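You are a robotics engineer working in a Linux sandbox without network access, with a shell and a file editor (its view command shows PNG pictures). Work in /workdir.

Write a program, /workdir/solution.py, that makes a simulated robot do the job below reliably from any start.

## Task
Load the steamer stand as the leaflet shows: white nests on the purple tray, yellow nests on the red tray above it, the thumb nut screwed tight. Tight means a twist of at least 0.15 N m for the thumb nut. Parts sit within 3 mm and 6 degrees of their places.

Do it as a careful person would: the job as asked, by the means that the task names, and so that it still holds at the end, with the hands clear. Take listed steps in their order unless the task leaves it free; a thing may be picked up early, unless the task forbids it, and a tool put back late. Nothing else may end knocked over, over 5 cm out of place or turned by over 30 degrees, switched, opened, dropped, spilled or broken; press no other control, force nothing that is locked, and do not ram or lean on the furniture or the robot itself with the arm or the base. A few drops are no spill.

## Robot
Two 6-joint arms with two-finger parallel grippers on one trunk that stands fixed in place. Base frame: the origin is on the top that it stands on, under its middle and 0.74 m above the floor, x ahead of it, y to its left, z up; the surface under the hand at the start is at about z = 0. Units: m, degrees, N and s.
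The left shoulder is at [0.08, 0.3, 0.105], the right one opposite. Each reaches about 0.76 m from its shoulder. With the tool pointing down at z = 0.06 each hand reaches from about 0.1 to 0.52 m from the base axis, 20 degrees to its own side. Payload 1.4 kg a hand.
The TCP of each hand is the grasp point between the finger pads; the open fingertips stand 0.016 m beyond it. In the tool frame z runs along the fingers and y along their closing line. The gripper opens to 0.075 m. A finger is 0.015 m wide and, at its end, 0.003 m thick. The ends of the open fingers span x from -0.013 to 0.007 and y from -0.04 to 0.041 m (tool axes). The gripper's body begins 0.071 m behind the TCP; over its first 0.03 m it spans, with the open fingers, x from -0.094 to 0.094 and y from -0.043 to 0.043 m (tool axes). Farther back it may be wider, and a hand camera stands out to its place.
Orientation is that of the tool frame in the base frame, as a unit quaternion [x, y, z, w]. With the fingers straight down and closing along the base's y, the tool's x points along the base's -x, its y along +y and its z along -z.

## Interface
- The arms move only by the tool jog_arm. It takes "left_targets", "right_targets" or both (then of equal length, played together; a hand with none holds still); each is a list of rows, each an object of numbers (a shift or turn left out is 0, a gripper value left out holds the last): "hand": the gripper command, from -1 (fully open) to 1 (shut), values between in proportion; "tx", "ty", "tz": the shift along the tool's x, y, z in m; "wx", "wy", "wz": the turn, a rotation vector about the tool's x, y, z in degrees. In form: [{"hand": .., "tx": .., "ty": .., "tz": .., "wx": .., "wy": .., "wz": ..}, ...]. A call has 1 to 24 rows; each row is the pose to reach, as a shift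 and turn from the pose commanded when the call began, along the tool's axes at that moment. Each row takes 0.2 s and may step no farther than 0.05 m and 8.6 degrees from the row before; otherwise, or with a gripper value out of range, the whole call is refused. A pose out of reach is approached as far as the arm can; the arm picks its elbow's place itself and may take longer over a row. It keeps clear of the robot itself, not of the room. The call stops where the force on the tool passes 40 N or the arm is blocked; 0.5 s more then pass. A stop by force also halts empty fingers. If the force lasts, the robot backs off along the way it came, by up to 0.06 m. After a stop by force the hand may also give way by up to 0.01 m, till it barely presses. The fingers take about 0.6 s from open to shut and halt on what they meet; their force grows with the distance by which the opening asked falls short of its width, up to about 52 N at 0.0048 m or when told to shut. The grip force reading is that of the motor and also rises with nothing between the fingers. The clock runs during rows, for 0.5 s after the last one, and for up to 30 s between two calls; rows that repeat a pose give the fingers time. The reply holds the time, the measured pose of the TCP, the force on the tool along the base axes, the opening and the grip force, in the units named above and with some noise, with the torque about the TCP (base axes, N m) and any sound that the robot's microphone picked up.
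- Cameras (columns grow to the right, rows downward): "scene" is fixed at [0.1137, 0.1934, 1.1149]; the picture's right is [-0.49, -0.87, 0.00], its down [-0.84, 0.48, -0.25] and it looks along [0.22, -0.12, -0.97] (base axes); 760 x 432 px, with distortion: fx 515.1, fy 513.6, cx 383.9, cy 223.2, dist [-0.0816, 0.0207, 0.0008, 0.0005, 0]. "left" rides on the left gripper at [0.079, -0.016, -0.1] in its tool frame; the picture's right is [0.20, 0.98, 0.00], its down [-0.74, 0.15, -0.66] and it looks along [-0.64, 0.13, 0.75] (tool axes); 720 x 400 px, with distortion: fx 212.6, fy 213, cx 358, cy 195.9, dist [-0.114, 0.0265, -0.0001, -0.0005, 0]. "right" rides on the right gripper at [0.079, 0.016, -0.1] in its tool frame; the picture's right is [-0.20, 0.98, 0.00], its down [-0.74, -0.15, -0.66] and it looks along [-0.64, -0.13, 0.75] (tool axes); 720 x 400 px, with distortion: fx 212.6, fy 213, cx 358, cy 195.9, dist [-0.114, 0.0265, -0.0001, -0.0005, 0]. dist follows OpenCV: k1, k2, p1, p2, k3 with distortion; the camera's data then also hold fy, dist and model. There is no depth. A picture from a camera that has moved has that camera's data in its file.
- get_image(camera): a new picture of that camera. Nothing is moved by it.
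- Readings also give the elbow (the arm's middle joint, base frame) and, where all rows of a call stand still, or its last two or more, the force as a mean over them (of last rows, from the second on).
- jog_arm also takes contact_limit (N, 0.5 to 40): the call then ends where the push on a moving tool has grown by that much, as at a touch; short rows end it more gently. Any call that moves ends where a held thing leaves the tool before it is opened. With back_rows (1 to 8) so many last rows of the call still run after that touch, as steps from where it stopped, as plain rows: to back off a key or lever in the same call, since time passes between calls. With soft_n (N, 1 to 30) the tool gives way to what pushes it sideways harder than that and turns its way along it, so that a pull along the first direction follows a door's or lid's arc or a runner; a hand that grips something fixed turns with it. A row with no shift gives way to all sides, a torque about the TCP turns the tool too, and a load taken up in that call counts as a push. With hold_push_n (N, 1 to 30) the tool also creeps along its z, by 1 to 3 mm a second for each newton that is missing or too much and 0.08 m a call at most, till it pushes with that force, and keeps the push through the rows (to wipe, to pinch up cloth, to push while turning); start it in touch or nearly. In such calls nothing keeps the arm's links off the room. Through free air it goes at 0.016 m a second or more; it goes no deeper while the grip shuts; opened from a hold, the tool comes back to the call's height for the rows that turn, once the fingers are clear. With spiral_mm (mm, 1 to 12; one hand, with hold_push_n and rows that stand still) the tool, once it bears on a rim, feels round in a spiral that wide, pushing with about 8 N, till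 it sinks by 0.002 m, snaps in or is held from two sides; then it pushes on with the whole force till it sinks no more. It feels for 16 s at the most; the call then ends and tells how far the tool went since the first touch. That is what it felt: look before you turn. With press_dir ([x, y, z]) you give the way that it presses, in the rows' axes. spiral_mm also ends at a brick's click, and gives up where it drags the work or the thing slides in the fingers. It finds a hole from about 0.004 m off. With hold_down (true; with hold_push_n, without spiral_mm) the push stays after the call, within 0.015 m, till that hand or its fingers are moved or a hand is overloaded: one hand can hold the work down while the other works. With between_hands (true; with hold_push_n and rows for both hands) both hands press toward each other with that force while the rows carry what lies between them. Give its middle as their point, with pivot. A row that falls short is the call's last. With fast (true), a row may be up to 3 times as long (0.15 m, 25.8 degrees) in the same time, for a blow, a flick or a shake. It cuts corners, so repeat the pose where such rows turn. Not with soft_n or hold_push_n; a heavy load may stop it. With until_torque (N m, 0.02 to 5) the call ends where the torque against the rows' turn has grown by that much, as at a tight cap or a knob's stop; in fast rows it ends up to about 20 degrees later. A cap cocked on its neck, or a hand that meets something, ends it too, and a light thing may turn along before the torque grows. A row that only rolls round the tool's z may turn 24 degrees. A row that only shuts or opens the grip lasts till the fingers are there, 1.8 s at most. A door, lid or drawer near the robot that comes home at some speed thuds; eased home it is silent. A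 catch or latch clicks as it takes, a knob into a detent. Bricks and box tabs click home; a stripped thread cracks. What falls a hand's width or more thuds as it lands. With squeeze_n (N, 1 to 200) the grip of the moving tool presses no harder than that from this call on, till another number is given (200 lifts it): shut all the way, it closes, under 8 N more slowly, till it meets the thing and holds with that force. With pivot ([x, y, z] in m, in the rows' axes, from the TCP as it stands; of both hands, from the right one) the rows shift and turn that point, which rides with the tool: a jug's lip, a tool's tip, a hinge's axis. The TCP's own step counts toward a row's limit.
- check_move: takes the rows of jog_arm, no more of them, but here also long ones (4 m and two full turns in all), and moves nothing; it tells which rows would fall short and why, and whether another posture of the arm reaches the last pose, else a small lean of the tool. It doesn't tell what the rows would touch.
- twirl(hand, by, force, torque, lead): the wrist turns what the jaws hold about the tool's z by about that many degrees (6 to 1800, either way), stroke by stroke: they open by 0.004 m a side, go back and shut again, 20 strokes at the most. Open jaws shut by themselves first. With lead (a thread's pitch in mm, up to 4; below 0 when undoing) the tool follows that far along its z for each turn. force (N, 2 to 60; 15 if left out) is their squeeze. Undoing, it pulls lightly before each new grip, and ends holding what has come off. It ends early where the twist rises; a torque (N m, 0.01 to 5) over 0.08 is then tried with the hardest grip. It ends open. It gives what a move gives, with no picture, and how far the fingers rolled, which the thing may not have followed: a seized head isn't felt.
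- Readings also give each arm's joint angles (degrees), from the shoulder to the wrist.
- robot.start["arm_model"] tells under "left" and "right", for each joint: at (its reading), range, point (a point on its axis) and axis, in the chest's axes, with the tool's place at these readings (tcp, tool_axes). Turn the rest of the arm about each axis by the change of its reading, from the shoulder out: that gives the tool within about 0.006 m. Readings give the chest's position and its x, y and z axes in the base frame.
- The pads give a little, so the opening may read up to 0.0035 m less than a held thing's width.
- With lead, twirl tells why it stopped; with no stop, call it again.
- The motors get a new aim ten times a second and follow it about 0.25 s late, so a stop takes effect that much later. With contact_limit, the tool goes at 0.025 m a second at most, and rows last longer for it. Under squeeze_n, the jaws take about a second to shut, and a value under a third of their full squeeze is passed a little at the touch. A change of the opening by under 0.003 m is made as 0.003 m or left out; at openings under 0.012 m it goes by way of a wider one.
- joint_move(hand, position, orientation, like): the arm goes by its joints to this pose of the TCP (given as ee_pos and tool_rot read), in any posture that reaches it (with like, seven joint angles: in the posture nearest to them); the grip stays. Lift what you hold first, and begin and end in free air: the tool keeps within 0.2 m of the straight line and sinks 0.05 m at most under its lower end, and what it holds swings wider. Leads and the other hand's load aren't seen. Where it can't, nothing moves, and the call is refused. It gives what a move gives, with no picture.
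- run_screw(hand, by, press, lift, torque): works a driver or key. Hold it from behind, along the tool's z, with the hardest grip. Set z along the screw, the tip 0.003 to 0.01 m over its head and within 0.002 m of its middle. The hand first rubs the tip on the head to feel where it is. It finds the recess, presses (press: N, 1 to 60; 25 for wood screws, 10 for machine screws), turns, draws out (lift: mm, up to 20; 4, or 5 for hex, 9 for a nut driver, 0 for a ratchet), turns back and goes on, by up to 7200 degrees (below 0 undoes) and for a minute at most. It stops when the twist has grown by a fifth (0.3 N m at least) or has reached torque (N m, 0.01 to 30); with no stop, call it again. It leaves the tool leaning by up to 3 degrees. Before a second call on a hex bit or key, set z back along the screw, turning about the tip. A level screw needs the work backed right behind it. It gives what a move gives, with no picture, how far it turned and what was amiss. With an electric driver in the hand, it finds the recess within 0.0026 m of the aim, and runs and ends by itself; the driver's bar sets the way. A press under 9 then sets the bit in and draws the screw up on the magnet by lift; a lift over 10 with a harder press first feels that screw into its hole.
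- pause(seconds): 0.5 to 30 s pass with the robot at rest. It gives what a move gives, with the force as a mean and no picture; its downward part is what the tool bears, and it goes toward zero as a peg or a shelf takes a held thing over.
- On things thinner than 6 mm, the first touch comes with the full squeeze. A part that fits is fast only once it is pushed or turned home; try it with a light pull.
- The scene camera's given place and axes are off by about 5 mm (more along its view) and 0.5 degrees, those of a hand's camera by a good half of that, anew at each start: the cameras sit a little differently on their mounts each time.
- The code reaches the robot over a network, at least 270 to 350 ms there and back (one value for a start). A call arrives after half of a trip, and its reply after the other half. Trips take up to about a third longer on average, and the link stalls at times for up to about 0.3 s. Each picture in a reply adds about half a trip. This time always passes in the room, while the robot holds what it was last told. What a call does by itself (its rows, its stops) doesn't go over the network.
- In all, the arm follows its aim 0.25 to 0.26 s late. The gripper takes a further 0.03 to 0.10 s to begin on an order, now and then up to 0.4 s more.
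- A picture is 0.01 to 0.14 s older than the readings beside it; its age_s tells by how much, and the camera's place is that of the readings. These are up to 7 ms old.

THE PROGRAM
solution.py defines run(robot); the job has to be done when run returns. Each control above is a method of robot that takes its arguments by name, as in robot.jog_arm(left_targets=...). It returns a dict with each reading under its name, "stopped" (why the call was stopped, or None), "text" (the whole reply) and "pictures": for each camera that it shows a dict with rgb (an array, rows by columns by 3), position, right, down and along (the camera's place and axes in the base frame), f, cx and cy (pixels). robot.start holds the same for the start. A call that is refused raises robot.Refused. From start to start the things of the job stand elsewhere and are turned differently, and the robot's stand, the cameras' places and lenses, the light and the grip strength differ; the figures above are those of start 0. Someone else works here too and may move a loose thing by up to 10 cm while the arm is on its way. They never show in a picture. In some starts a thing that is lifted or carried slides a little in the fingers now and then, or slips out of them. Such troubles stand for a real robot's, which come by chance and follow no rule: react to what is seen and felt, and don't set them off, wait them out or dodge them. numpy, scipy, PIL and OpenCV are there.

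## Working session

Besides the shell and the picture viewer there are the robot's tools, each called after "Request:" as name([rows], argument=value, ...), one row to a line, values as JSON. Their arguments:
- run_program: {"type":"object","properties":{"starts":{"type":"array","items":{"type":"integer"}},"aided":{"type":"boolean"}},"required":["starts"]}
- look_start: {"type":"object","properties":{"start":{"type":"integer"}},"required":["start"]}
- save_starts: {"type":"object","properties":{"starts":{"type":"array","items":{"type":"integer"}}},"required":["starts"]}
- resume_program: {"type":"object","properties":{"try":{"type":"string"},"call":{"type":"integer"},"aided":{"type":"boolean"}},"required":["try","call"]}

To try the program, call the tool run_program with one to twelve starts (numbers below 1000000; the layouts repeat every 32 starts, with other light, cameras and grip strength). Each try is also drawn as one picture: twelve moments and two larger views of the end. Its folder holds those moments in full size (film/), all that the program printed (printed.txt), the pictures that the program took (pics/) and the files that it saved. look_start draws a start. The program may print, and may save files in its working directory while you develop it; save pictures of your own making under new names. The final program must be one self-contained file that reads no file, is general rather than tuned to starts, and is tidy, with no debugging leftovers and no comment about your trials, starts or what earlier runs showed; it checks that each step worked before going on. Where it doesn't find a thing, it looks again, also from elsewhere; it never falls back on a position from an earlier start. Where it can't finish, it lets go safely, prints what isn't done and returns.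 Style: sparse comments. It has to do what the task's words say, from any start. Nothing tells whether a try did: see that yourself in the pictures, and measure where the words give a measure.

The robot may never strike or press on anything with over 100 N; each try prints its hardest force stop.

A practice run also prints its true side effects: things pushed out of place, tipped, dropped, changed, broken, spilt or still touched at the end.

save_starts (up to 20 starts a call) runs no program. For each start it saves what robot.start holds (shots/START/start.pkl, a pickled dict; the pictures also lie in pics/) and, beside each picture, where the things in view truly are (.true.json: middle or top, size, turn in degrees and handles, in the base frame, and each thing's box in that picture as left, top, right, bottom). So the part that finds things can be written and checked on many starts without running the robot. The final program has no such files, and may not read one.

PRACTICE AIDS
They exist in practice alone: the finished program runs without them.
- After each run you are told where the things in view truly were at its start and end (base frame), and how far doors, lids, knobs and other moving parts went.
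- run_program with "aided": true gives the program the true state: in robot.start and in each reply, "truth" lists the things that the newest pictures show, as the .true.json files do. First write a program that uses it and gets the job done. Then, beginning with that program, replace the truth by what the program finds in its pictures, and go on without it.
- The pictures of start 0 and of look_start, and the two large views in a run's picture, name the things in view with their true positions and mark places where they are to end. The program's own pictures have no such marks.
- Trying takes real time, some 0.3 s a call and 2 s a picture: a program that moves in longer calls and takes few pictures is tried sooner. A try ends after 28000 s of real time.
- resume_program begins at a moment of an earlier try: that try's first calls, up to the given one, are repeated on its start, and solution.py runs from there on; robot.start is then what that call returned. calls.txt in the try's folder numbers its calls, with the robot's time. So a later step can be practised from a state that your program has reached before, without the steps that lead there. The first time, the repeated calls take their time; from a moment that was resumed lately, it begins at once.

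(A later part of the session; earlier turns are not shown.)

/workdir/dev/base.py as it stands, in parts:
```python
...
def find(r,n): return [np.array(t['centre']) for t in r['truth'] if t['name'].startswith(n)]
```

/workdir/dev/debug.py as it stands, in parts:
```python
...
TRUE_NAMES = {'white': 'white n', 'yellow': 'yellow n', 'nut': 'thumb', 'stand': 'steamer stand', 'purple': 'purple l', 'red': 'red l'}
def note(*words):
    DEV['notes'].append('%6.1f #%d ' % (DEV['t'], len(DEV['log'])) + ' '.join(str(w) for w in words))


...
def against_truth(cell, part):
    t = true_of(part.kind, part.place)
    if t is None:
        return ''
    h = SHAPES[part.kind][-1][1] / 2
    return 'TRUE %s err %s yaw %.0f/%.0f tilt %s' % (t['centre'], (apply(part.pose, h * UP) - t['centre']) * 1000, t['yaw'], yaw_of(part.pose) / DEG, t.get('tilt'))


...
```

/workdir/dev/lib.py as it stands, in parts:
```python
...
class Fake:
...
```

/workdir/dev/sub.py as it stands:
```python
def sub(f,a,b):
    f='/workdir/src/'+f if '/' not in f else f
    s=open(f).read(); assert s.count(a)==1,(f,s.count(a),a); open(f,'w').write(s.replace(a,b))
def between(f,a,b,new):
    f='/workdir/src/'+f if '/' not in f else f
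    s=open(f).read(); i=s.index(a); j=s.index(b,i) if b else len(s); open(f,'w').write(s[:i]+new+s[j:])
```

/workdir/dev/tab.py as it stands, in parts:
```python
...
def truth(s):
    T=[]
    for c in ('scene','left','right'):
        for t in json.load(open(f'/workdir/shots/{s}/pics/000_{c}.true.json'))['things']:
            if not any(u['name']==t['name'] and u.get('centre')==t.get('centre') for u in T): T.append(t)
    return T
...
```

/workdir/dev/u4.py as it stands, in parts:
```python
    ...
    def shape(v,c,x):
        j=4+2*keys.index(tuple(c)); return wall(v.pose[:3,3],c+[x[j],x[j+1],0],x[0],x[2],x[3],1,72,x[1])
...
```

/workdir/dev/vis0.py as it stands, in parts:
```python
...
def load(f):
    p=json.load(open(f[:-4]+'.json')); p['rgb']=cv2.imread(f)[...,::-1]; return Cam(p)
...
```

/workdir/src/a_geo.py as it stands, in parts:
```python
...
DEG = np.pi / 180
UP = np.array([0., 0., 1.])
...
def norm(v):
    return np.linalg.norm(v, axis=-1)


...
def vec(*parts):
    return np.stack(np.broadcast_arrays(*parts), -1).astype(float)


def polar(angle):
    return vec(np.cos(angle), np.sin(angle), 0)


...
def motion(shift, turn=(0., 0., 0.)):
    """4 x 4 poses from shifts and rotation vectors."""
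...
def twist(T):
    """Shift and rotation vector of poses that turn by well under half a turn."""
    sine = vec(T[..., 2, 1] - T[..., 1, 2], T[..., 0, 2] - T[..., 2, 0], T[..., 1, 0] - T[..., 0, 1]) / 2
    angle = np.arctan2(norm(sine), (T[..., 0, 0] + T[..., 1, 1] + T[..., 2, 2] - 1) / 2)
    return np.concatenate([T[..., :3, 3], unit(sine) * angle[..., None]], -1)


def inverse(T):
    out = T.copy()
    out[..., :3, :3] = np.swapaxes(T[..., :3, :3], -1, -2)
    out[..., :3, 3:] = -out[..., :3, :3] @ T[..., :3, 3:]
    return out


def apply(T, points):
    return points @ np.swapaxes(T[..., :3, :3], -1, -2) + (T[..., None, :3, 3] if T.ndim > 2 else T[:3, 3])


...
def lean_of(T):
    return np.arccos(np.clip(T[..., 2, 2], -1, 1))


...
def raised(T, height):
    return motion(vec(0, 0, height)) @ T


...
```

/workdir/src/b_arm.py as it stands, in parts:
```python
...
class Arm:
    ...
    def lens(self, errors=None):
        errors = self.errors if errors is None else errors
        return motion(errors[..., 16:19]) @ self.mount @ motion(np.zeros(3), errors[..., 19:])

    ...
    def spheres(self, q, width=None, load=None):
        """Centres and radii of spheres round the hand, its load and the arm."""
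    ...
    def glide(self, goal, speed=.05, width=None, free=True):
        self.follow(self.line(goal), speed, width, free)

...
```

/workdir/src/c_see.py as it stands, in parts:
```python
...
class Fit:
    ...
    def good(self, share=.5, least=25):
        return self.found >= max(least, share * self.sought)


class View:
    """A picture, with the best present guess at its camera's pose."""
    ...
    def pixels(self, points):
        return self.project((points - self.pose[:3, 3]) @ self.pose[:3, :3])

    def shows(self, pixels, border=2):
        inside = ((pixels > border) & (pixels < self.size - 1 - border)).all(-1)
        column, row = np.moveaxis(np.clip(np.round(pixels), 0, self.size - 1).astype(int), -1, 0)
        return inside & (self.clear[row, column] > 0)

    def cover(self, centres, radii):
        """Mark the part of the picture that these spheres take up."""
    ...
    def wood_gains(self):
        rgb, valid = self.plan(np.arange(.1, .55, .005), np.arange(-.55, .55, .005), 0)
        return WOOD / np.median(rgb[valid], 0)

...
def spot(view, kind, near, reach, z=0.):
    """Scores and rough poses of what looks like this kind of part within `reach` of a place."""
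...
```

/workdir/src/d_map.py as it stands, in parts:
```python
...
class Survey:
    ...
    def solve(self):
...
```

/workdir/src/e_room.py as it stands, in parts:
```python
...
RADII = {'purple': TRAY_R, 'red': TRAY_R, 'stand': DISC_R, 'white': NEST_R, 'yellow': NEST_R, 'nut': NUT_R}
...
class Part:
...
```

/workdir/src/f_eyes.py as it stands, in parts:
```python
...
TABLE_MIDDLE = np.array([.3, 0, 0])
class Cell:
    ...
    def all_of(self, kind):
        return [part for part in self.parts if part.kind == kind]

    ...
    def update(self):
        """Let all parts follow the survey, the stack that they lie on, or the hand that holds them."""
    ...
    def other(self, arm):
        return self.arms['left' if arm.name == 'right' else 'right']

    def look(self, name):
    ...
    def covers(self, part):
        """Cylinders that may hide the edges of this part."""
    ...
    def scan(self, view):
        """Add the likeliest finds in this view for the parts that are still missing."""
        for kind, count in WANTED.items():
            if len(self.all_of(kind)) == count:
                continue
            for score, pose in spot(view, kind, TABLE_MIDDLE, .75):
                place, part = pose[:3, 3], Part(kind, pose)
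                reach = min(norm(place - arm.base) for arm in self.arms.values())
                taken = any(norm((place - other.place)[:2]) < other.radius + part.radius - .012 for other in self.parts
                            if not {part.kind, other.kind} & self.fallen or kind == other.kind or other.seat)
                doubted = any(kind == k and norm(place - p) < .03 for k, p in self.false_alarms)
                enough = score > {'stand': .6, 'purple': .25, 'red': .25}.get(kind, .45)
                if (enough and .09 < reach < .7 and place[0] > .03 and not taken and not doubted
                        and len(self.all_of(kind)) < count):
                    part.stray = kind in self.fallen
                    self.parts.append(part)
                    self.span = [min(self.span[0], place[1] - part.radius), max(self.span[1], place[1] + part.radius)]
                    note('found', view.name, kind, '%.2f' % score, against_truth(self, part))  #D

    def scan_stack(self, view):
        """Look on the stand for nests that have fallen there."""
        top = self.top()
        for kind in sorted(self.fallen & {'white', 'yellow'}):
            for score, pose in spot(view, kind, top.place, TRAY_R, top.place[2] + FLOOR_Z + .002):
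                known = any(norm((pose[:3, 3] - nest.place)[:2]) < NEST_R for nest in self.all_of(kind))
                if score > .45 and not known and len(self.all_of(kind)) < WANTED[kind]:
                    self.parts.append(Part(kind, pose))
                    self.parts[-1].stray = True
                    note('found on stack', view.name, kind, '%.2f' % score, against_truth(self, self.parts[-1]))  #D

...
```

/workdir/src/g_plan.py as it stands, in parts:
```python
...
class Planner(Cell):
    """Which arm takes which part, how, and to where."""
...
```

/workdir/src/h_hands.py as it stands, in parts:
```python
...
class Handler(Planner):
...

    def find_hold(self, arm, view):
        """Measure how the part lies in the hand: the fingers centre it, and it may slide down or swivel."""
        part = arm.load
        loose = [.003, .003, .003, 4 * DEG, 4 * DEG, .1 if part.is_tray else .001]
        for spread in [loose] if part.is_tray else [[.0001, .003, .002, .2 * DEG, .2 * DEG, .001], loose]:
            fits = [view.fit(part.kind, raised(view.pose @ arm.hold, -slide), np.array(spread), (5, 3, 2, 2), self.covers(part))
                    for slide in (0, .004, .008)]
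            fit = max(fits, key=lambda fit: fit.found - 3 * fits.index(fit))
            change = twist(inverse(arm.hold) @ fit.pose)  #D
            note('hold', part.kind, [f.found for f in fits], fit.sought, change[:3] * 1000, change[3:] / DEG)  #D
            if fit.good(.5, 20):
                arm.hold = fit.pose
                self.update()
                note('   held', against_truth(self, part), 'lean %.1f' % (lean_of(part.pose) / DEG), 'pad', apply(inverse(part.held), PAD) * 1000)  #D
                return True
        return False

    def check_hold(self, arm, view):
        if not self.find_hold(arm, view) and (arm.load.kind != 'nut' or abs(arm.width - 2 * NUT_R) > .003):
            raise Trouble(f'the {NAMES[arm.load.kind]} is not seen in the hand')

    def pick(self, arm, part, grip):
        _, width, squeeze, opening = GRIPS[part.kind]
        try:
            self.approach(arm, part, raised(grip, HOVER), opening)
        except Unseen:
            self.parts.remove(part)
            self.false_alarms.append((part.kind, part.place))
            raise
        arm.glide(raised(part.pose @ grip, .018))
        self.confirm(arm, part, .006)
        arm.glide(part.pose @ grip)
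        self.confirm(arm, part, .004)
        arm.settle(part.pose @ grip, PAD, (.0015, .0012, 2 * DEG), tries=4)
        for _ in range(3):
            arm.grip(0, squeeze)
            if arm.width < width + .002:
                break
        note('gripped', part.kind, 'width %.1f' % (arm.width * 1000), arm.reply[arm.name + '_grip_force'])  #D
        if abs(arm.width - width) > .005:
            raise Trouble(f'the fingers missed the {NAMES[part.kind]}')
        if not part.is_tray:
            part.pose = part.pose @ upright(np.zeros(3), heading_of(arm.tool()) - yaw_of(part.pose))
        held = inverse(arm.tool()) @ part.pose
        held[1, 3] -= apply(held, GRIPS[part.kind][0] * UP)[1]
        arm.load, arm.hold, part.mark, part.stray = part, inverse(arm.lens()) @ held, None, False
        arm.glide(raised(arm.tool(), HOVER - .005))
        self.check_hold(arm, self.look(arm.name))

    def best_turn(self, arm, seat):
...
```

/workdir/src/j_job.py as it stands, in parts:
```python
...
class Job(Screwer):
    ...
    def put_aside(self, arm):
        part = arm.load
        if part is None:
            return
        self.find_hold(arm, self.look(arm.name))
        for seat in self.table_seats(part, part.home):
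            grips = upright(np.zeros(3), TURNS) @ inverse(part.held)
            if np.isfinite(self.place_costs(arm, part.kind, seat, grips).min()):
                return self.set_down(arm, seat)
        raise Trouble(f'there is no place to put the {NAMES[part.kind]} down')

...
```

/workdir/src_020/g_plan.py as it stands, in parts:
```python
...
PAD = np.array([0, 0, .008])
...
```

View /workdir/dev/m1.png

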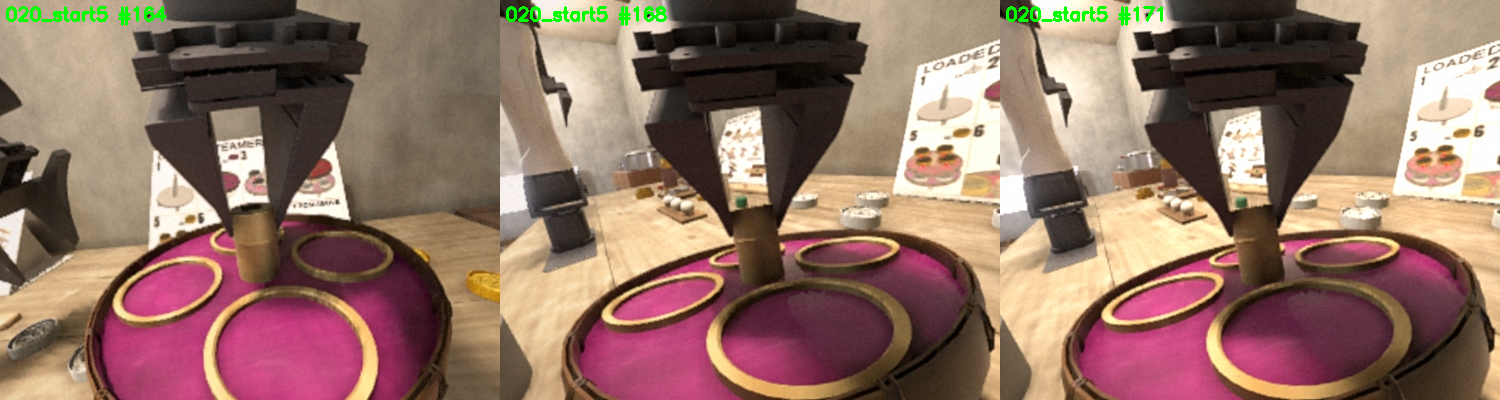

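```bash
cd /workdir && cat > /tmp/e1.py <<'E'
exec(open('/workdir/dev/sub.py').read())
between('h_hands.py','    def find_hold(self, arm, view):','    def check_hold','''    def find_hold(self, arm, view):
        """Measure how the part lies in the hand: the fingers centre it, and it may slide down or swivel."""
        part, tool = arm.load, view.pose @ inverse(arm.lens())
        loose = [.003, .003, .003, 4 * DEG, 4 * DEG, .1 if part.is_tray else .001]
        tries = [([.0001, .003, .002, .2 * DEG, .2 * DEG, .001], [0], (0, .004, .008), .5)] * (not part.is_tray)
        tries += [(loose, [0], (0, .004, .008), .5), (loose, (0, 8, -8, 16, -16, 24, -24), (0, .006, .012), .62)]
        for spread, swivels, slides, share in tries:
            guesses = [raised(tool @ motion(PAD, [0, swivel * DEG, 0]) @ motion(-PAD) @ part.held, -slide)
                       for swivel in swivels for slide in slides]
            fits = [view.fit(part.kind, guess, np.array(spread), (5, 3, 2, 2), self.covers(part)) for guess in guesses]
            fit = max(fits, key=lambda fit: fit.found - 3 * min(fits.index(fit), 2))
            change = twist(inverse(arm.hold) @ fit.pose)  #D
            note('hold', part.kind, [f.found for f in fits], fit.sought, change[:3] * 1000, change[3:] / DEG)  #D
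            if fit.good(share + .07 * (part.kind == 'nut'), 20):
                arm.hold = fit.pose
                self.update()
                note('   held', against_truth(self, part), 'lean %.1f' % (lean_of(part.pose) / DEG), 'pad', apply(inverse(part.held), PAD) * 1000)  #D
                return True
        return False

''')
sub('h_hands.py','''        self.check_hold(arm, self.look(arm.name))
        arm.glide(raised(spot_pose @ inverse(part.held), .008))''','''        self.find_hold(arm, self.look(arm.name))
        arm.glide(raised(spot_pose @ inverse(part.held), .008))''')
between('f_eyes.py','''            for score, pose in spot(view, kind, TABLE_MIDDLE, .75):''','''    def scan_stack''','''            finds = [(score - .2 * sum(kind == k and norm(pose[:3, 3] - p) < .03 for k, p in self.false_alarms), pose)
                     for score, pose in spot(view, kind, TABLE_MIDDLE, .75)]
            for score, pose in sorted(finds, key=lambda find: -find[0]):
                place, part = pose[:3, 3], Part(kind, pose)
                reach = min(norm(place - arm.base) for arm in self.arms.values())
                taken = any(norm((place - other.place)[:2]) < other.radius + part.radius - .012 for other in self.parts
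                            if not {part.kind, other.kind} & self.fallen or kind == other.kind or other.seat)
                enough = score > {'stand': .6, 'purple': .25, 'red': .25}.get(kind, .45)
                if enough and .06 < reach < .7 and place[0] > .03 and not taken and len(self.all_of(kind)) < count:
                    part.stray = kind in self.fallen
                    self.parts.append(part)
                    self.span = [min(self.span[0], place[1] - part.radius), max(self.span[1], place[1] + part.radius)]
                    note('found', view.name, kind, '%.2f' % score, against_truth(self, part))  #D

''')
E
python /tmp/e1.py; cat > dev/z6.py <<'E'
# scene scan benchmark on saved starts
exec(open('/workdir/dev/lib.py').read())
sys.path.insert(0,'/workdir/dev')
from tab import truth
import os
def startview(s):
    st=pickle.load(open(f'/workdir/shots/{s}/start.pkl','rb')); c=Planner(Fake(st))
    v=View('scene',st['pictures']['scene'],np.zeros(6),c.survey.scene)
    for arm in c.arms.values():
        arm.q=arm.solve(motion(st[arm.name+'_ee_pos'],Rotation.from_quat(st[arm.name+'_tool_rot']).as_rotvec()))[0]
        ce,r=arm.spheres(arm.q); v.cover(ce,r+.025); v.cover(arm.base + vec(0, np.linspace(-.08, .08, 5), 0), [.05] * 5)
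    v.rgb*=v.wood_gains().astype(np.float32)
    return c,v,truth(s)
def judge(tag,v,T,S):
    for kind,n in TRUE_NAMES.items():
        tr=[np.array([*t['centre'][:2],0]) for t in T if t['name'].startswith(n) and (t['centre'][2]<.03 or kind=='stand')]
        finds=spot(v,kind,TABLE_MIDDLE,.75)
        for p in tr:
            ring=p+RADII[kind]*1.1*polar(np.arange(24)*np.pi/12)*np.tile([1,.5],12)[:,None]+.01*UP
            if v.shows(v.pixels(ring)).mean()<.75: continue
            sc=[a for a,q in finds if norm(q[:3,3]-p)<.035]
            S.setdefault(kind,[]).append((max(sc+[0]),tag,p[:2].round(2).tolist()))
        for a,q in finds:
            p=q[:3,3]; others=[(np.array([*t['centre'][:2],0]),RADII[k]) for t in T for k,m in TRUE_NAMES.items() if t['name'].startswith(m) and k in('stand','purple','red')]
            if all(norm(p-x)>.035 for x in tr) and p[0]>.03 and .06<min(norm(p-[.08,.3,0]),norm(p-[.08,-.3,0]))<.7 and all(norm(p-x)>r+RADII[kind]-.012 for x,r in others):
                S.setdefault('false '+kind,[]).append((-a,tag,p[:2].round(2).tolist()))
if __name__=='__main__':
    S={}
    for s in sorted(map(int,os.listdir('shots'))):
        c,v,T=startview(s); judge(s,v,T,S)
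    for k,L in sorted(S.items()): print(k,len(L),' '.join('%.2f@%s%s'%x for x in sorted(L)[:8]))
E
time python dev/z6.py
```

```text
false nut 458 -1.00@102[0.26, 0.74] -1.00@134[0.28, 0.75] -1.00@101[0.28, 0.74] -0.98@147[0.48, 0.19] -0.89@109[0.28, 0.75] -0.87@153[0.51, 0.19] -0.86@103[0.49, 0.29] -0.86@147[0.51, 0.3]
false stand 444 -0.74@147[0.64, 0.22] -0.60@153[0.63, 0.42] -0.54@117[0.56, 0.7] -0.54@136[0.68, -0.03] -0.54@129[0.62, 0.08] -0.53@123[0.65, 0.58] -0.52@29[0.66, 0.1] -0.52@2[0.67, 0.56]
false white 649 -0.99@147[0.67, 0.34] -0.95@147[0.53, 0.28] -0.84@147[0.61, -0.17] -0.84@108[0.45, 0.41] -0.81@17[0.55, 0.43] -0.77@112[0.59, 0.43] -0.76@109[0.61, -0.44] -0.76@147[0.65, 0.58]
false yellow 160 -0.87@147[0.5, 0.06] -0.83@102[0.26, 0.66] -0.81@6[0.26, 0.67] -0.79@109[0.28, 0.66] -0.77@14[0.27, 0.67] -0.76@141[0.27, 0.67] -0.74@101[0.28, 0.65] -0.73@147[0.38, 0.67]
nut 67 0.00@150[0.16, 0.11] 0.56@133[0.17, -0.27] 0.56@5[0.17, -0.27] 0.61@108[0.2, 0.13] 0.61@138[0.16, -0.31] 0.64@4[0.28, -0.01] 0.66@145[0.1, 0.12] 0.67@121[0.17, 0.06]
purple 49 0.00@147[0.27, 0.29] 0.33@135[0.26, 0.37] 0.35@142[0.21, 0.03] 0.40@101[0.23, -0.02] 0.43@120[0.3, 0.23] 0.43@6[0.2, 0.04] 0.44@137[0.22, 0.05] 0.47@114[0.3, 0.38]
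red 51 0.00@120[0.3, -0.35] 0.00@153[0.28, -0.14] 0.58@142[0.23, -0.5] 0.59@25[0.28, -0.14] 0.60@145[0.21, -0.04] 0.61@132[0.13, -0.1] 0.61@121[0.28, -0.14] 0.61@124[0.23, -0.53]
stand 75 0.88@134[0.35, -0.21] 0.88@124[0.34, -0.25] 0.89@141[0.35, -0.22] 0.89@108[0.33, 0.16] 0.90@28[0.34, -0.25] 0.91@110[0.36, -0.23] 0.92@6[0.35, -0.21] 0.92@5[0.34, -0.25]
white 223 0.00@147[0.5, 0.31] 0.00@147[0.63, 0.37] 0.53@130[0.64, 0.26] 0.58@1[0.42, 0.25] 0.58@135[0.49, 0.3] 0.68@110[0.5, -0.08] 0.79@131[0.46, 0.22] 0.79@10[0.5, 0.03]
yellow 219 0.00@147[0.49, -0.03] 0.00@147[0.61, -0.24] 0.31@147[0.47, 0.09] 0.53@147[0.5, -0.13] 0.77@112[0.41, -0.29] 0.78@108[0.16, 0.22] 0.84@153[0.5, 0.29] 0.87@13[0.4, -0.47]
real	1m38.470s
user	1m33.600s
sys	0m6.076s
```

```bash
cd /workdir && python - <<'E'
import cv2,numpy as np
ims=[cv2.putText(cv2.imread(f'shots/{s}/pics/000_scene.png'),str(s),(5,25),0,.9,(0,255,0),2) for s in (147,120,153,150,102,135)]
ims=[cv2.resize(i,(760,432)) for i in ims]
cv2.imwrite('dev/m1.png',np.vstack([np.hstack(ims[i:i+2]) for i in range(0,6,2)]))
E
```

```text
(no output)
```

View /workdir/dev/m1.png

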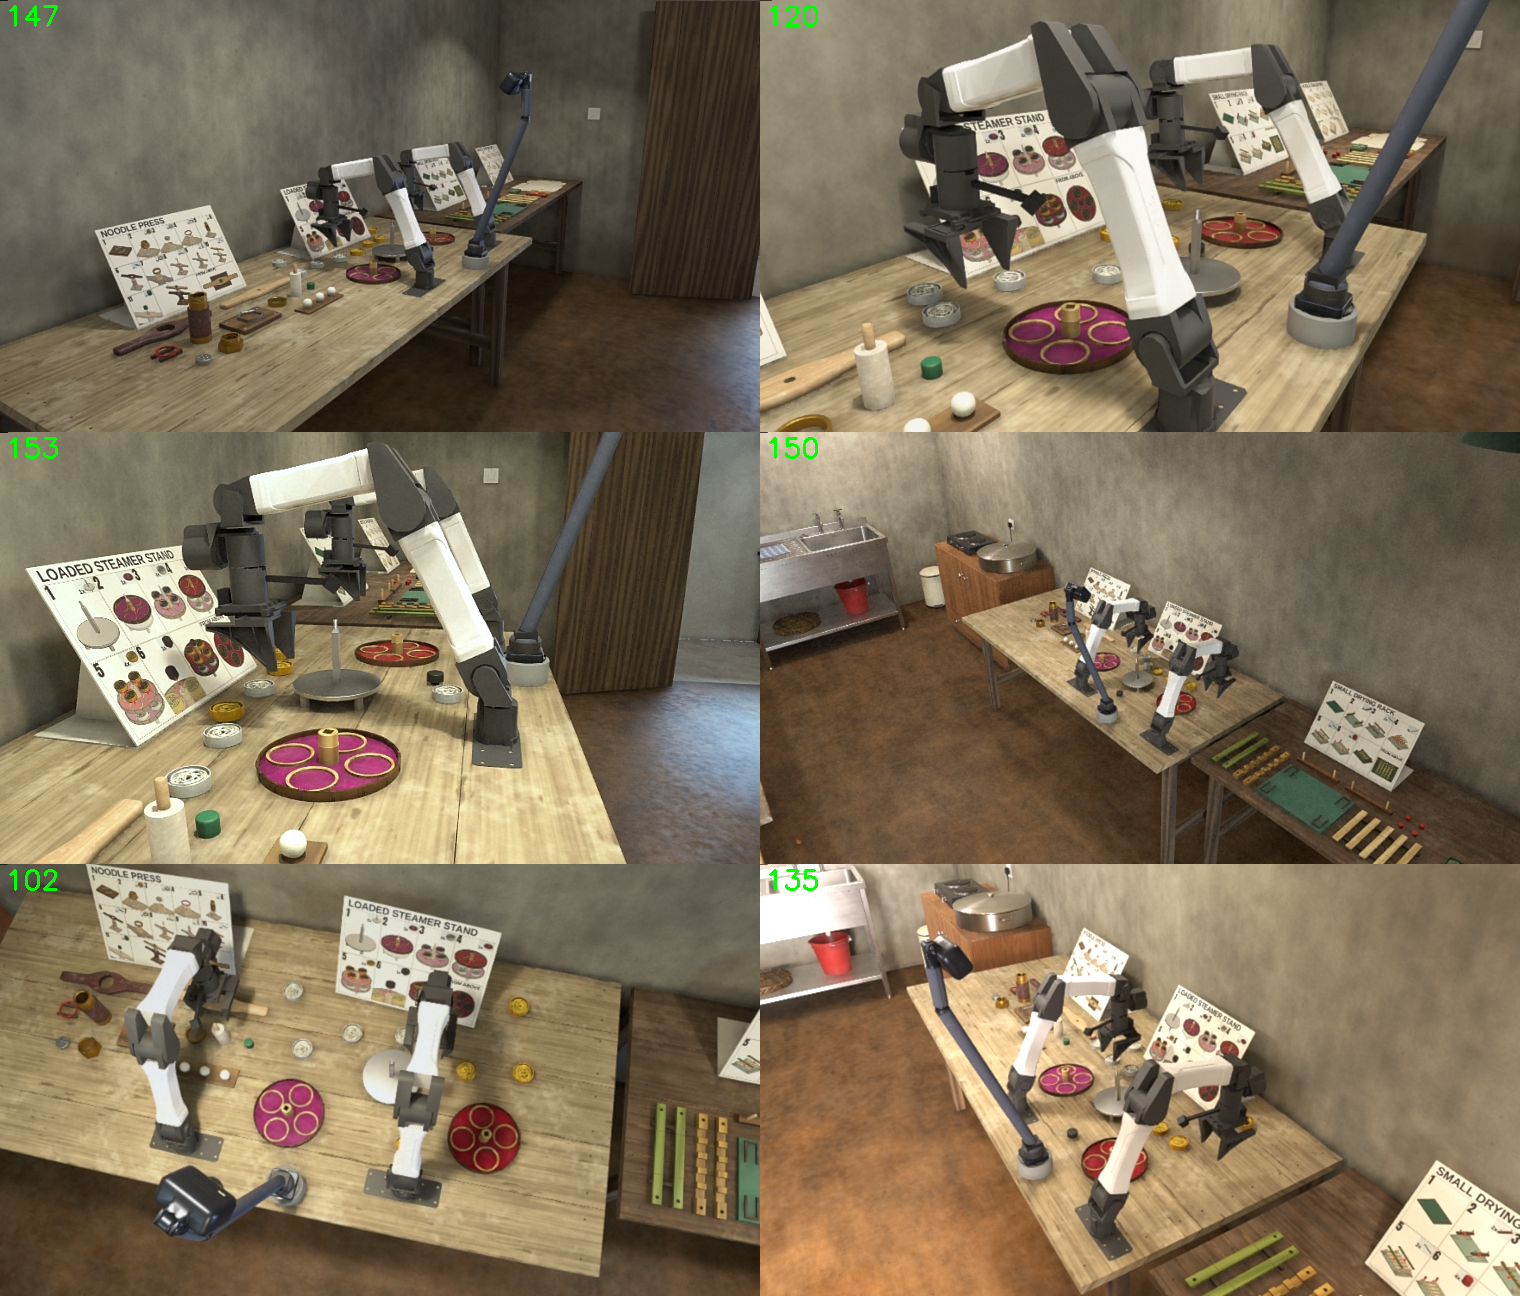

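```bash
cd /workdir && python - <<'E'
import pickle,os,numpy as np
np.set_printoptions(precision=2,suppress=True,linewidth=200)
for s in sorted(map(int,os.listdir('shots'))):
    d=pickle.load(open(f'shots/{s}/start.pkl','rb')); p=d['pictures']['scene']; l=d['pictures']['left']
    P=np.array(p['position']); v=P-[.3,0,0]
    print(s,P,'el %.0f'%np.degrees(np.arcsin(v[2]/np.linalg.norm(v))),'mm/px %.1f'%(np.linalg.norm(v)/p['f']*1e3),p['rgb'].shape[:2],'f %.0f'%p['f'],'hand f %.0f'%l['f'],l['rgb'].shape[:2],np.array(d['chest position']),end=' | ' if s%2==0 else '\n')
E
```

```text
0 [0.11 0.19 1.11] el 76 mm/px 2.2 (432, 760) f 515 hand f 213 (400, 720) [ 0.  -0.   0.1] | 1 [ 0.04 -0.21  1.09] el 73 mm/px 2.5 (432, 760) f 448 hand f 213 (400, 720) [ 0.  -0.   0.1]
2 [0.04 0.19 1.09] el 73 mm/px 2.1 (432, 760) f 548 hand f 213 (400, 720) [ 0.  -0.   0.1] | 3 [-0.06 -0.24  1.38] el 73 mm/px 2.6 (432, 760) f 553 hand f 213 (400, 720) [0.  0.  0.1]
4 [0.31 0.35 1.09] el 72 mm/px 3.0 (432, 760) f 388 hand f 213 (400, 720) [0.   0.   0.11] | 5 [0.08 0.1  1.14] el 78 mm/px 3.0 (432, 760) f 386 hand f 213 (400, 720) [-0.    0.    0.11]
6 [ 0.07 -0.15  1.16] el 76 mm/px 2.2 (432, 760) f 534 hand f 213 (400, 720) [ 0.   -0.    0.11] | 7 [0.14 0.46 1.08] el 66 mm/px 2.7 (432, 760) f 433 hand f 213 (400, 720) [-0.   0.   0.1]
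8 [-0.2  -0.19  1.43] el 70 mm/px 2.8 (432, 760) f 553 hand f 213 (400, 720) [-0.    0.    0.11] | 9 [-0.14  0.07  1.46] el 73 mm/px 2.8 (432, 760) f 553 hand f 213 (400, 720) [-0.   -0.    0.11]
10 [0.09 0.03 1.13] el 79 mm/px 2.7 (432, 760) f 432 hand f 213 (400, 720) [0.   0.   0.11] | 11 [0.1  0.12 1.17] el 79 mm/px 2.2 (432, 760) f 553 hand f 213 (400, 720) [-0.   -0.    0.11]
12 [0.12 0.25 1.1 ] el 74 mm/px 2.5 (432, 760) f 460 hand f 213 (400, 720) [-0.  -0.   0.1] | 13 [-0.13 -0.08  1.53] el 74 mm/px 2.9 (432, 760) f 553 hand f 213 (400, 720) [-0.   0.   0.1]
14 [-0.03 -0.18  1.18] el 72 mm/px 2.3 (432, 760) f 549 hand f 213 (400, 720) [0.  0.  0.1] | 15 [0.07 0.09 1.12] el 78 mm/px 2.1 (432, 760) f 543 hand f 213 (400, 720) [0.  0.  0.1]
16 [-0.03  0.29  0.96] el 65 mm/px 2.4 (432, 760) f 434 hand f 213 (400, 720) [-0.   0.   0.1] | 17 [-0.13  0.29  1.43] el 70 mm/px 2.7 (432, 760) f 553 hand f 213 (400, 720) [ 0.  -0.   0.1]
18 [0.04 0.36 1.09] el 68 mm/px 2.5 (432, 760) f 474 hand f 213 (400, 720) [0.  0.  0.1] | 19 [ 0.14 -0.18  1.06] el 77 mm/px 3.2 (432, 760) f 337 hand f 213 (400, 720) [-0.  -0.   0.1]
20 [0.12 0.12 1.14] el 79 mm/px 2.4 (432, 760) f 488 hand f 213 (400, 720) [-0.   0.   0.1] | 21 [-0.25  0.62  1.11] el 53 mm/px 2.5 (432, 760) f 553 hand f 213 (400, 720) [0.  0.  0.1]
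22 [ 0.02 -0.39  0.92] el 62 mm/px 1.9 (432, 760) f 553 hand f 213 (400, 720) [ 0.  -0.   0.1] | 23 [0.04 0.12 1.12] el 75 mm/px 2.4 (432, 760) f 478 hand f 213 (400, 720) [0.  0.  0.1]
24 [-0.04 -0.09  1.1 ] el 72 mm/px 2.3 (432, 760) f 497 hand f 213 (400, 720) [0.   0.   0.11] | 25 [-0.24  0.01  1.43] el 69 mm/px 2.8 (432, 760) f 553 hand f 213 (400, 720) [-0.  -0.   0.1]
26 [0.13 0.16 1.13] el 78 mm/px 2.7 (432, 760) f 419 hand f 213 (400, 720) [-0.   0.   0.1] | 27 [0.08 0.14 1.09] el 76 mm/px 2.3 (432, 760) f 479 hand f 213 (400, 720) [0.   0.   0.11]
28 [ 0.1  -0.04  1.13] el 80 mm/px 2.5 (432, 760) f 465 hand f 213 (400, 720) [-0.   -0.    0.11] | 29 [ 0.09 -0.31  1.09] el 71 mm/px 2.2 (432, 760) f 525 hand f 213 (400, 720) [-0.  -0.   0.1]
30 [ 0.09 -0.22  1.06] el 74 mm/px 2.5 (432, 760) f 435 hand f 213 (400, 720) [ 0.  -0.   0.1] | 31 [-0.16 -0.69  1.09] el 53 mm/px 2.5 (432, 760) f 553 hand f 213 (400, 720) [-0.    0.    0.11]
100 [0.21 0.27 1.1 ] el 76 mm/px 2.5 (432, 760) f 455 hand f 213 (400, 720) [0.   0.   0.11] | 101 [ 0.1  -0.22  1.19] el 76 mm/px 2.9 (432, 760) f 426 hand f 213 (400, 720) [0.  0.  0.1]
102 [-0.17 -0.3   1.45] el 69 mm/px 2.8 (432, 760) f 553 hand f 213 (400, 720) [-0.  -0.   0.1] | 103 [ 0.01 -0.36  0.96] el 65 mm/px 2.1 (432, 760) f 507 hand f 213 (400, 720) [0.  0.  0.1]
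104 [-0.33  1.04  1.29] el 47 mm/px 3.2 (432, 760) f 553 hand f 213 (400, 720) [ 0.  -0.   0.1] | 105 [-0.07  0.08  1.48] el 76 mm/px 2.8 (432, 760) f 553 hand f 213 (400, 720) [0.   0.   0.11]
106 [-0.05  0.42  0.87] el 58 mm/px 2.3 (432, 760) f 440 hand f 213 (400, 720) [-0.   0.   0.1] | 107 [-0.03 -0.15  1.49] el 76 mm/px 2.8 (432, 760) f 553 hand f 213 (400, 720) [0.   0.   0.11]
108 [-0.47 -0.64  0.83] el 39 mm/px 2.4 (432, 760) f 553 hand f 213 (400, 720) [ 0.  -0.   0.1] | 109 [-0.25 -0.2   1.5 ] el 69 mm/px 2.9 (432, 760) f 553 hand f 213 (400, 720) [-0.  -0.   0.1]
110 [-0.3  -0.9   0.61] el 29 mm/px 2.2 (432, 760) f 553 hand f 213 (400, 720) [-0.   0.   0.1] | 111 [-0.13 -0.11  1.41] el 72 mm/px 2.7 (432, 760) f 553 hand f 213 (400, 720) [0.  0.  0.1]
112 [-0.37  0.9   0.5 ] el 24 mm/px 2.2 (432, 760) f 553 hand f 213 (400, 720) [ 0.  -0.   0.1] | 113 [0.06 0.21 1.12] el 74 mm/px 2.5 (432, 760) f 464 hand f 213 (400, 720) [-0.   0.   0.1]
114 [-0.17 -0.35  0.84] el 55 mm/px 1.9 (432, 760) f 531 hand f 213 (400, 720) [-0.  -0.   0.1] | 115 [ 0.04 -0.12  1.04] el 75 mm/px 2.9 (432, 760) f 374 hand f 213 (400, 720) [ 0.  -0.   0.1]
116 [ 0.04 -0.18  1.09] el 74 mm/px 2.6 (432, 760) f 438 hand f 213 (400, 720) [ 0.   -0.    0.11] | 117 [-0.41  0.8   1.44] el 54 mm/px 3.2 (432, 760) f 553 hand f 213 (400, 720) [-0.    0.    0.11]
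118 [0.08 0.03 1.1 ] el 79 mm/px 2.3 (432, 760) f 496 hand f 213 (400, 720) [-0.   0.   0.1] | 119 [ 0.11 -0.41  1.16] el 69 mm/px 3.3 (432, 760) f 374 hand f 213 (400, 720) [-0.  -0.   0.1]
120 [-0.19  0.76  0.4 ] el 24 mm/px 1.8 (432, 760) f 549 hand f 213 (400, 720) [-0.  -0.   0.1] | 121 [0.02 0.23 1.15] el 72 mm/px 2.7 (432, 760) f 442 hand f 213 (400, 720) [ 0.  -0.   0.1]
122 [0.08 0.21 1.11] el 74 mm/px 2.8 (432, 760) f 406 hand f 213 (400, 720) [-0.   0.   0.1] | 123 [-0.    0.11  1.07] el 73 mm/px 2.3 (432, 760) f 494 hand f 213 (400, 720) [0.  0.  0.1]
124 [-0.04  0.03  1.45] el 77 mm/px 2.7 (432, 760) f 553 hand f 213 (400, 720) [-0.  -0.   0.1] | 125 [-0.07 -0.29  1.42] el 72 mm/px 2.7 (432, 760) f 553 hand f 213 (400, 720) [-0.    0.    0.11]
126 [0.13 0.12 1.11] el 79 mm/px 2.0 (432, 760) f 553 hand f 213 (400, 720) [ 0.  -0.   0.1] | 127 [-0.03 -0.09  1.44] el 77 mm/px 2.7 (432, 760) f 553 hand f 213 (400, 720) [-0.  -0.   0.1]
128 [-0.04  0.18  1.44] el 75 mm/px 2.7 (432, 760) f 553 hand f 213 (400, 720) [-0.   -0.    0.11] | 129 [-0.   -0.12  1.09] el 73 mm/px 2.3 (432, 760) f 494 hand f 213 (400, 720) [0.  0.  0.1]
130 [-0.06 -0.09  1.47] el 76 mm/px 2.7 (432, 760) f 553 hand f 213 (400, 720) [-0.   -0.    0.11] | 131 [ 0.08 -0.1   1.07] el 77 mm/px 2.6 (432, 760) f 424 hand f 213 (400, 720) [-0.  -0.   0.1]
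132 [0.28 0.35 1.09] el 72 mm/px 2.9 (432, 760) f 394 hand f 213 (400, 720) [ 0.   -0.    0.11] | 133 [0.07 0.06 1.15] el 78 mm/px 3.0 (432, 760) f 396 hand f 213 (400, 720) [-0.    0.    0.11]
134 [-0.1  -0.14  1.48] el 74 mm/px 2.8 (432, 760) f 553 hand f 213 (400, 720) [-0.  -0.   0.1] | 135 [-0.34 -1.17  1.09] el 39 mm/px 3.1 (432, 760) f 553 hand f 213 (400, 720) [-0.    0.    0.11]
136 [-0.   -0.28  1.12] el 70 mm/px 2.6 (432, 760) f 468 hand f 213 (400, 720) [0.  0.  0.1] | 137 [ 0.07 -0.02  1.17] el 79 mm/px 2.7 (432, 760) f 445 hand f 213 (400, 720) [0.  0.  0.1]
138 [0.01 0.44 0.88] el 59 mm/px 2.4 (432, 760) f 432 hand f 213 (400, 720) [-0.   0.   0.1] | 139 [0.05 0.08 1.16] el 77 mm/px 2.2 (432, 760) f 553 hand f 213 (400, 720) [-0.   -0.    0.11]
140 [-0.01  0.27  1.43] el 74 mm/px 2.7 (432, 760) f 553 hand f 213 (400, 720) [ 0.   -0.    0.11] | 141 [ 0.06 -0.13  1.22] el 77 mm/px 2.4 (432, 760) f 521 hand f 213 (400, 720) [0.  0.  0.1]
142 [ 0.1  -0.12  1.22] el 79 mm/px 2.5 (432, 760) f 490 hand f 213 (400, 720) [-0.   0.   0.1] | 143 [0.13 0.03 1.14] el 82 mm/px 2.5 (432, 760) f 458 hand f 213 (400, 720) [-0.   -0.    0.11]
144 [-0.07  0.06  1.42] el 75 mm/px 2.7 (432, 760) f 553 hand f 213 (400, 720) [ 0.  -0.   0.1] | 145 [-0.13  0.29  1.43] el 70 mm/px 2.7 (432, 760) f 553 hand f 213 (400, 720) [-0.  -0.   0.1]
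146 [0.1  0.36 1.11] el 69 mm/px 2.6 (432, 760) f 455 hand f 213 (400, 720) [ 0.  -0.   0.1] | 147 [-0.72  1.86  0.63] el 16 mm/px 4.0 (432, 760) f 553 hand f 213 (400, 720) [-0.   0.   0.1]
148 [ 0.1  -0.    1.13] el 80 mm/px 2.6 (432, 760) f 446 hand f 213 (400, 720) [-0.   0.   0.1] | 149 [-0.32  0.67  1.02] el 48 mm/px 2.5 (432, 760) f 553 hand f 213 (400, 720) [0.  0.  0.1]
150 [-1.24 -1.75  1.53] el 33 mm/px 5.0 (432, 760) f 553 hand f 213 (400, 720) [-0.   -0.    0.11] | 151 [-0.01  0.08  1.12] el 74 mm/px 2.2 (432, 760) f 518 hand f 213 (400, 720) [0.   0.   0.11]
152 [-0.13  0.01  1.44] el 73 mm/px 2.7 (432, 760) f 553 hand f 213 (400, 720) [ 0.  -0.   0.1] | 153 [0.1  1.1  0.35] el 17 mm/px 2.1 (432, 760) f 553 hand f 213 (400, 720) [-0.    0.    0.11]
154 [0.12 0.2  1.12] el 77 mm/px 2.9 (432, 760) f 398 hand f 213 (400, 720) [ 0.  -0.   0.1] | 155 [-0.09  0.36  0.93] el 61 mm/px 2.5 (432, 760) f 424 hand f 213 (400, 720) [ 0.   -0.    0.11]
156 [ 0.11 -0.11  1.14] el 79 mm/px 2.2 (432, 760) f 536 hand f 213 (400, 720) [-0.    0.    0.11] | 157 [0.13 0.09 1.13] el 80 mm/px 2.6 (432, 760) f 443 hand f 213 (400, 720) [-0.  -0.   0.1]
158 [0.1  0.26 1.09] el 73 mm/px 2.5 (432, 760) f 448 hand f 213 (400, 720) [-0.  -0.   0.1] | 159 [-0.12 -0.37  0.87] el 57 mm/px 1.9 (432, 760) f 553 hand f 213 (400, 720) [-0.  -0.   0.1]
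```

```bash
cd /workdir && ls && wc -l src/*.py && cat dev/build.py
```

```text
dev
pics
runs
shots
solution.py
src
src_020
start0
   134 src/a_geo.py
   289 src/b_arm.py
   298 src/c_see.py
   100 src/d_map.py
   203 src/e_room.py
   264 src/f_eyes.py
   168 src/g_plan.py
   271 src/h_hands.py
   110 src/i_nut.py
   178 src/j_job.py
  2015 total
import glob,sys,re
src=''.join(open(f).read() for f in sorted(glob.glob('/workdir/src/[a-y]_*.py')))
if sys.argv[1]=='final':
    src=''.join(l for l in src.splitlines(True) if not l.rstrip().endswith('#D'))
else:
    src+=open('/workdir/dev/debug.py').read()
    if sys.argv[1]!='dev': src+='\n\n'+open(sys.argv[1]).read()
    src+='\n\nrun = spied(run)\n'
open('/workdir/solution.py','w').write(src); compile(src,'solution.py','exec')
```

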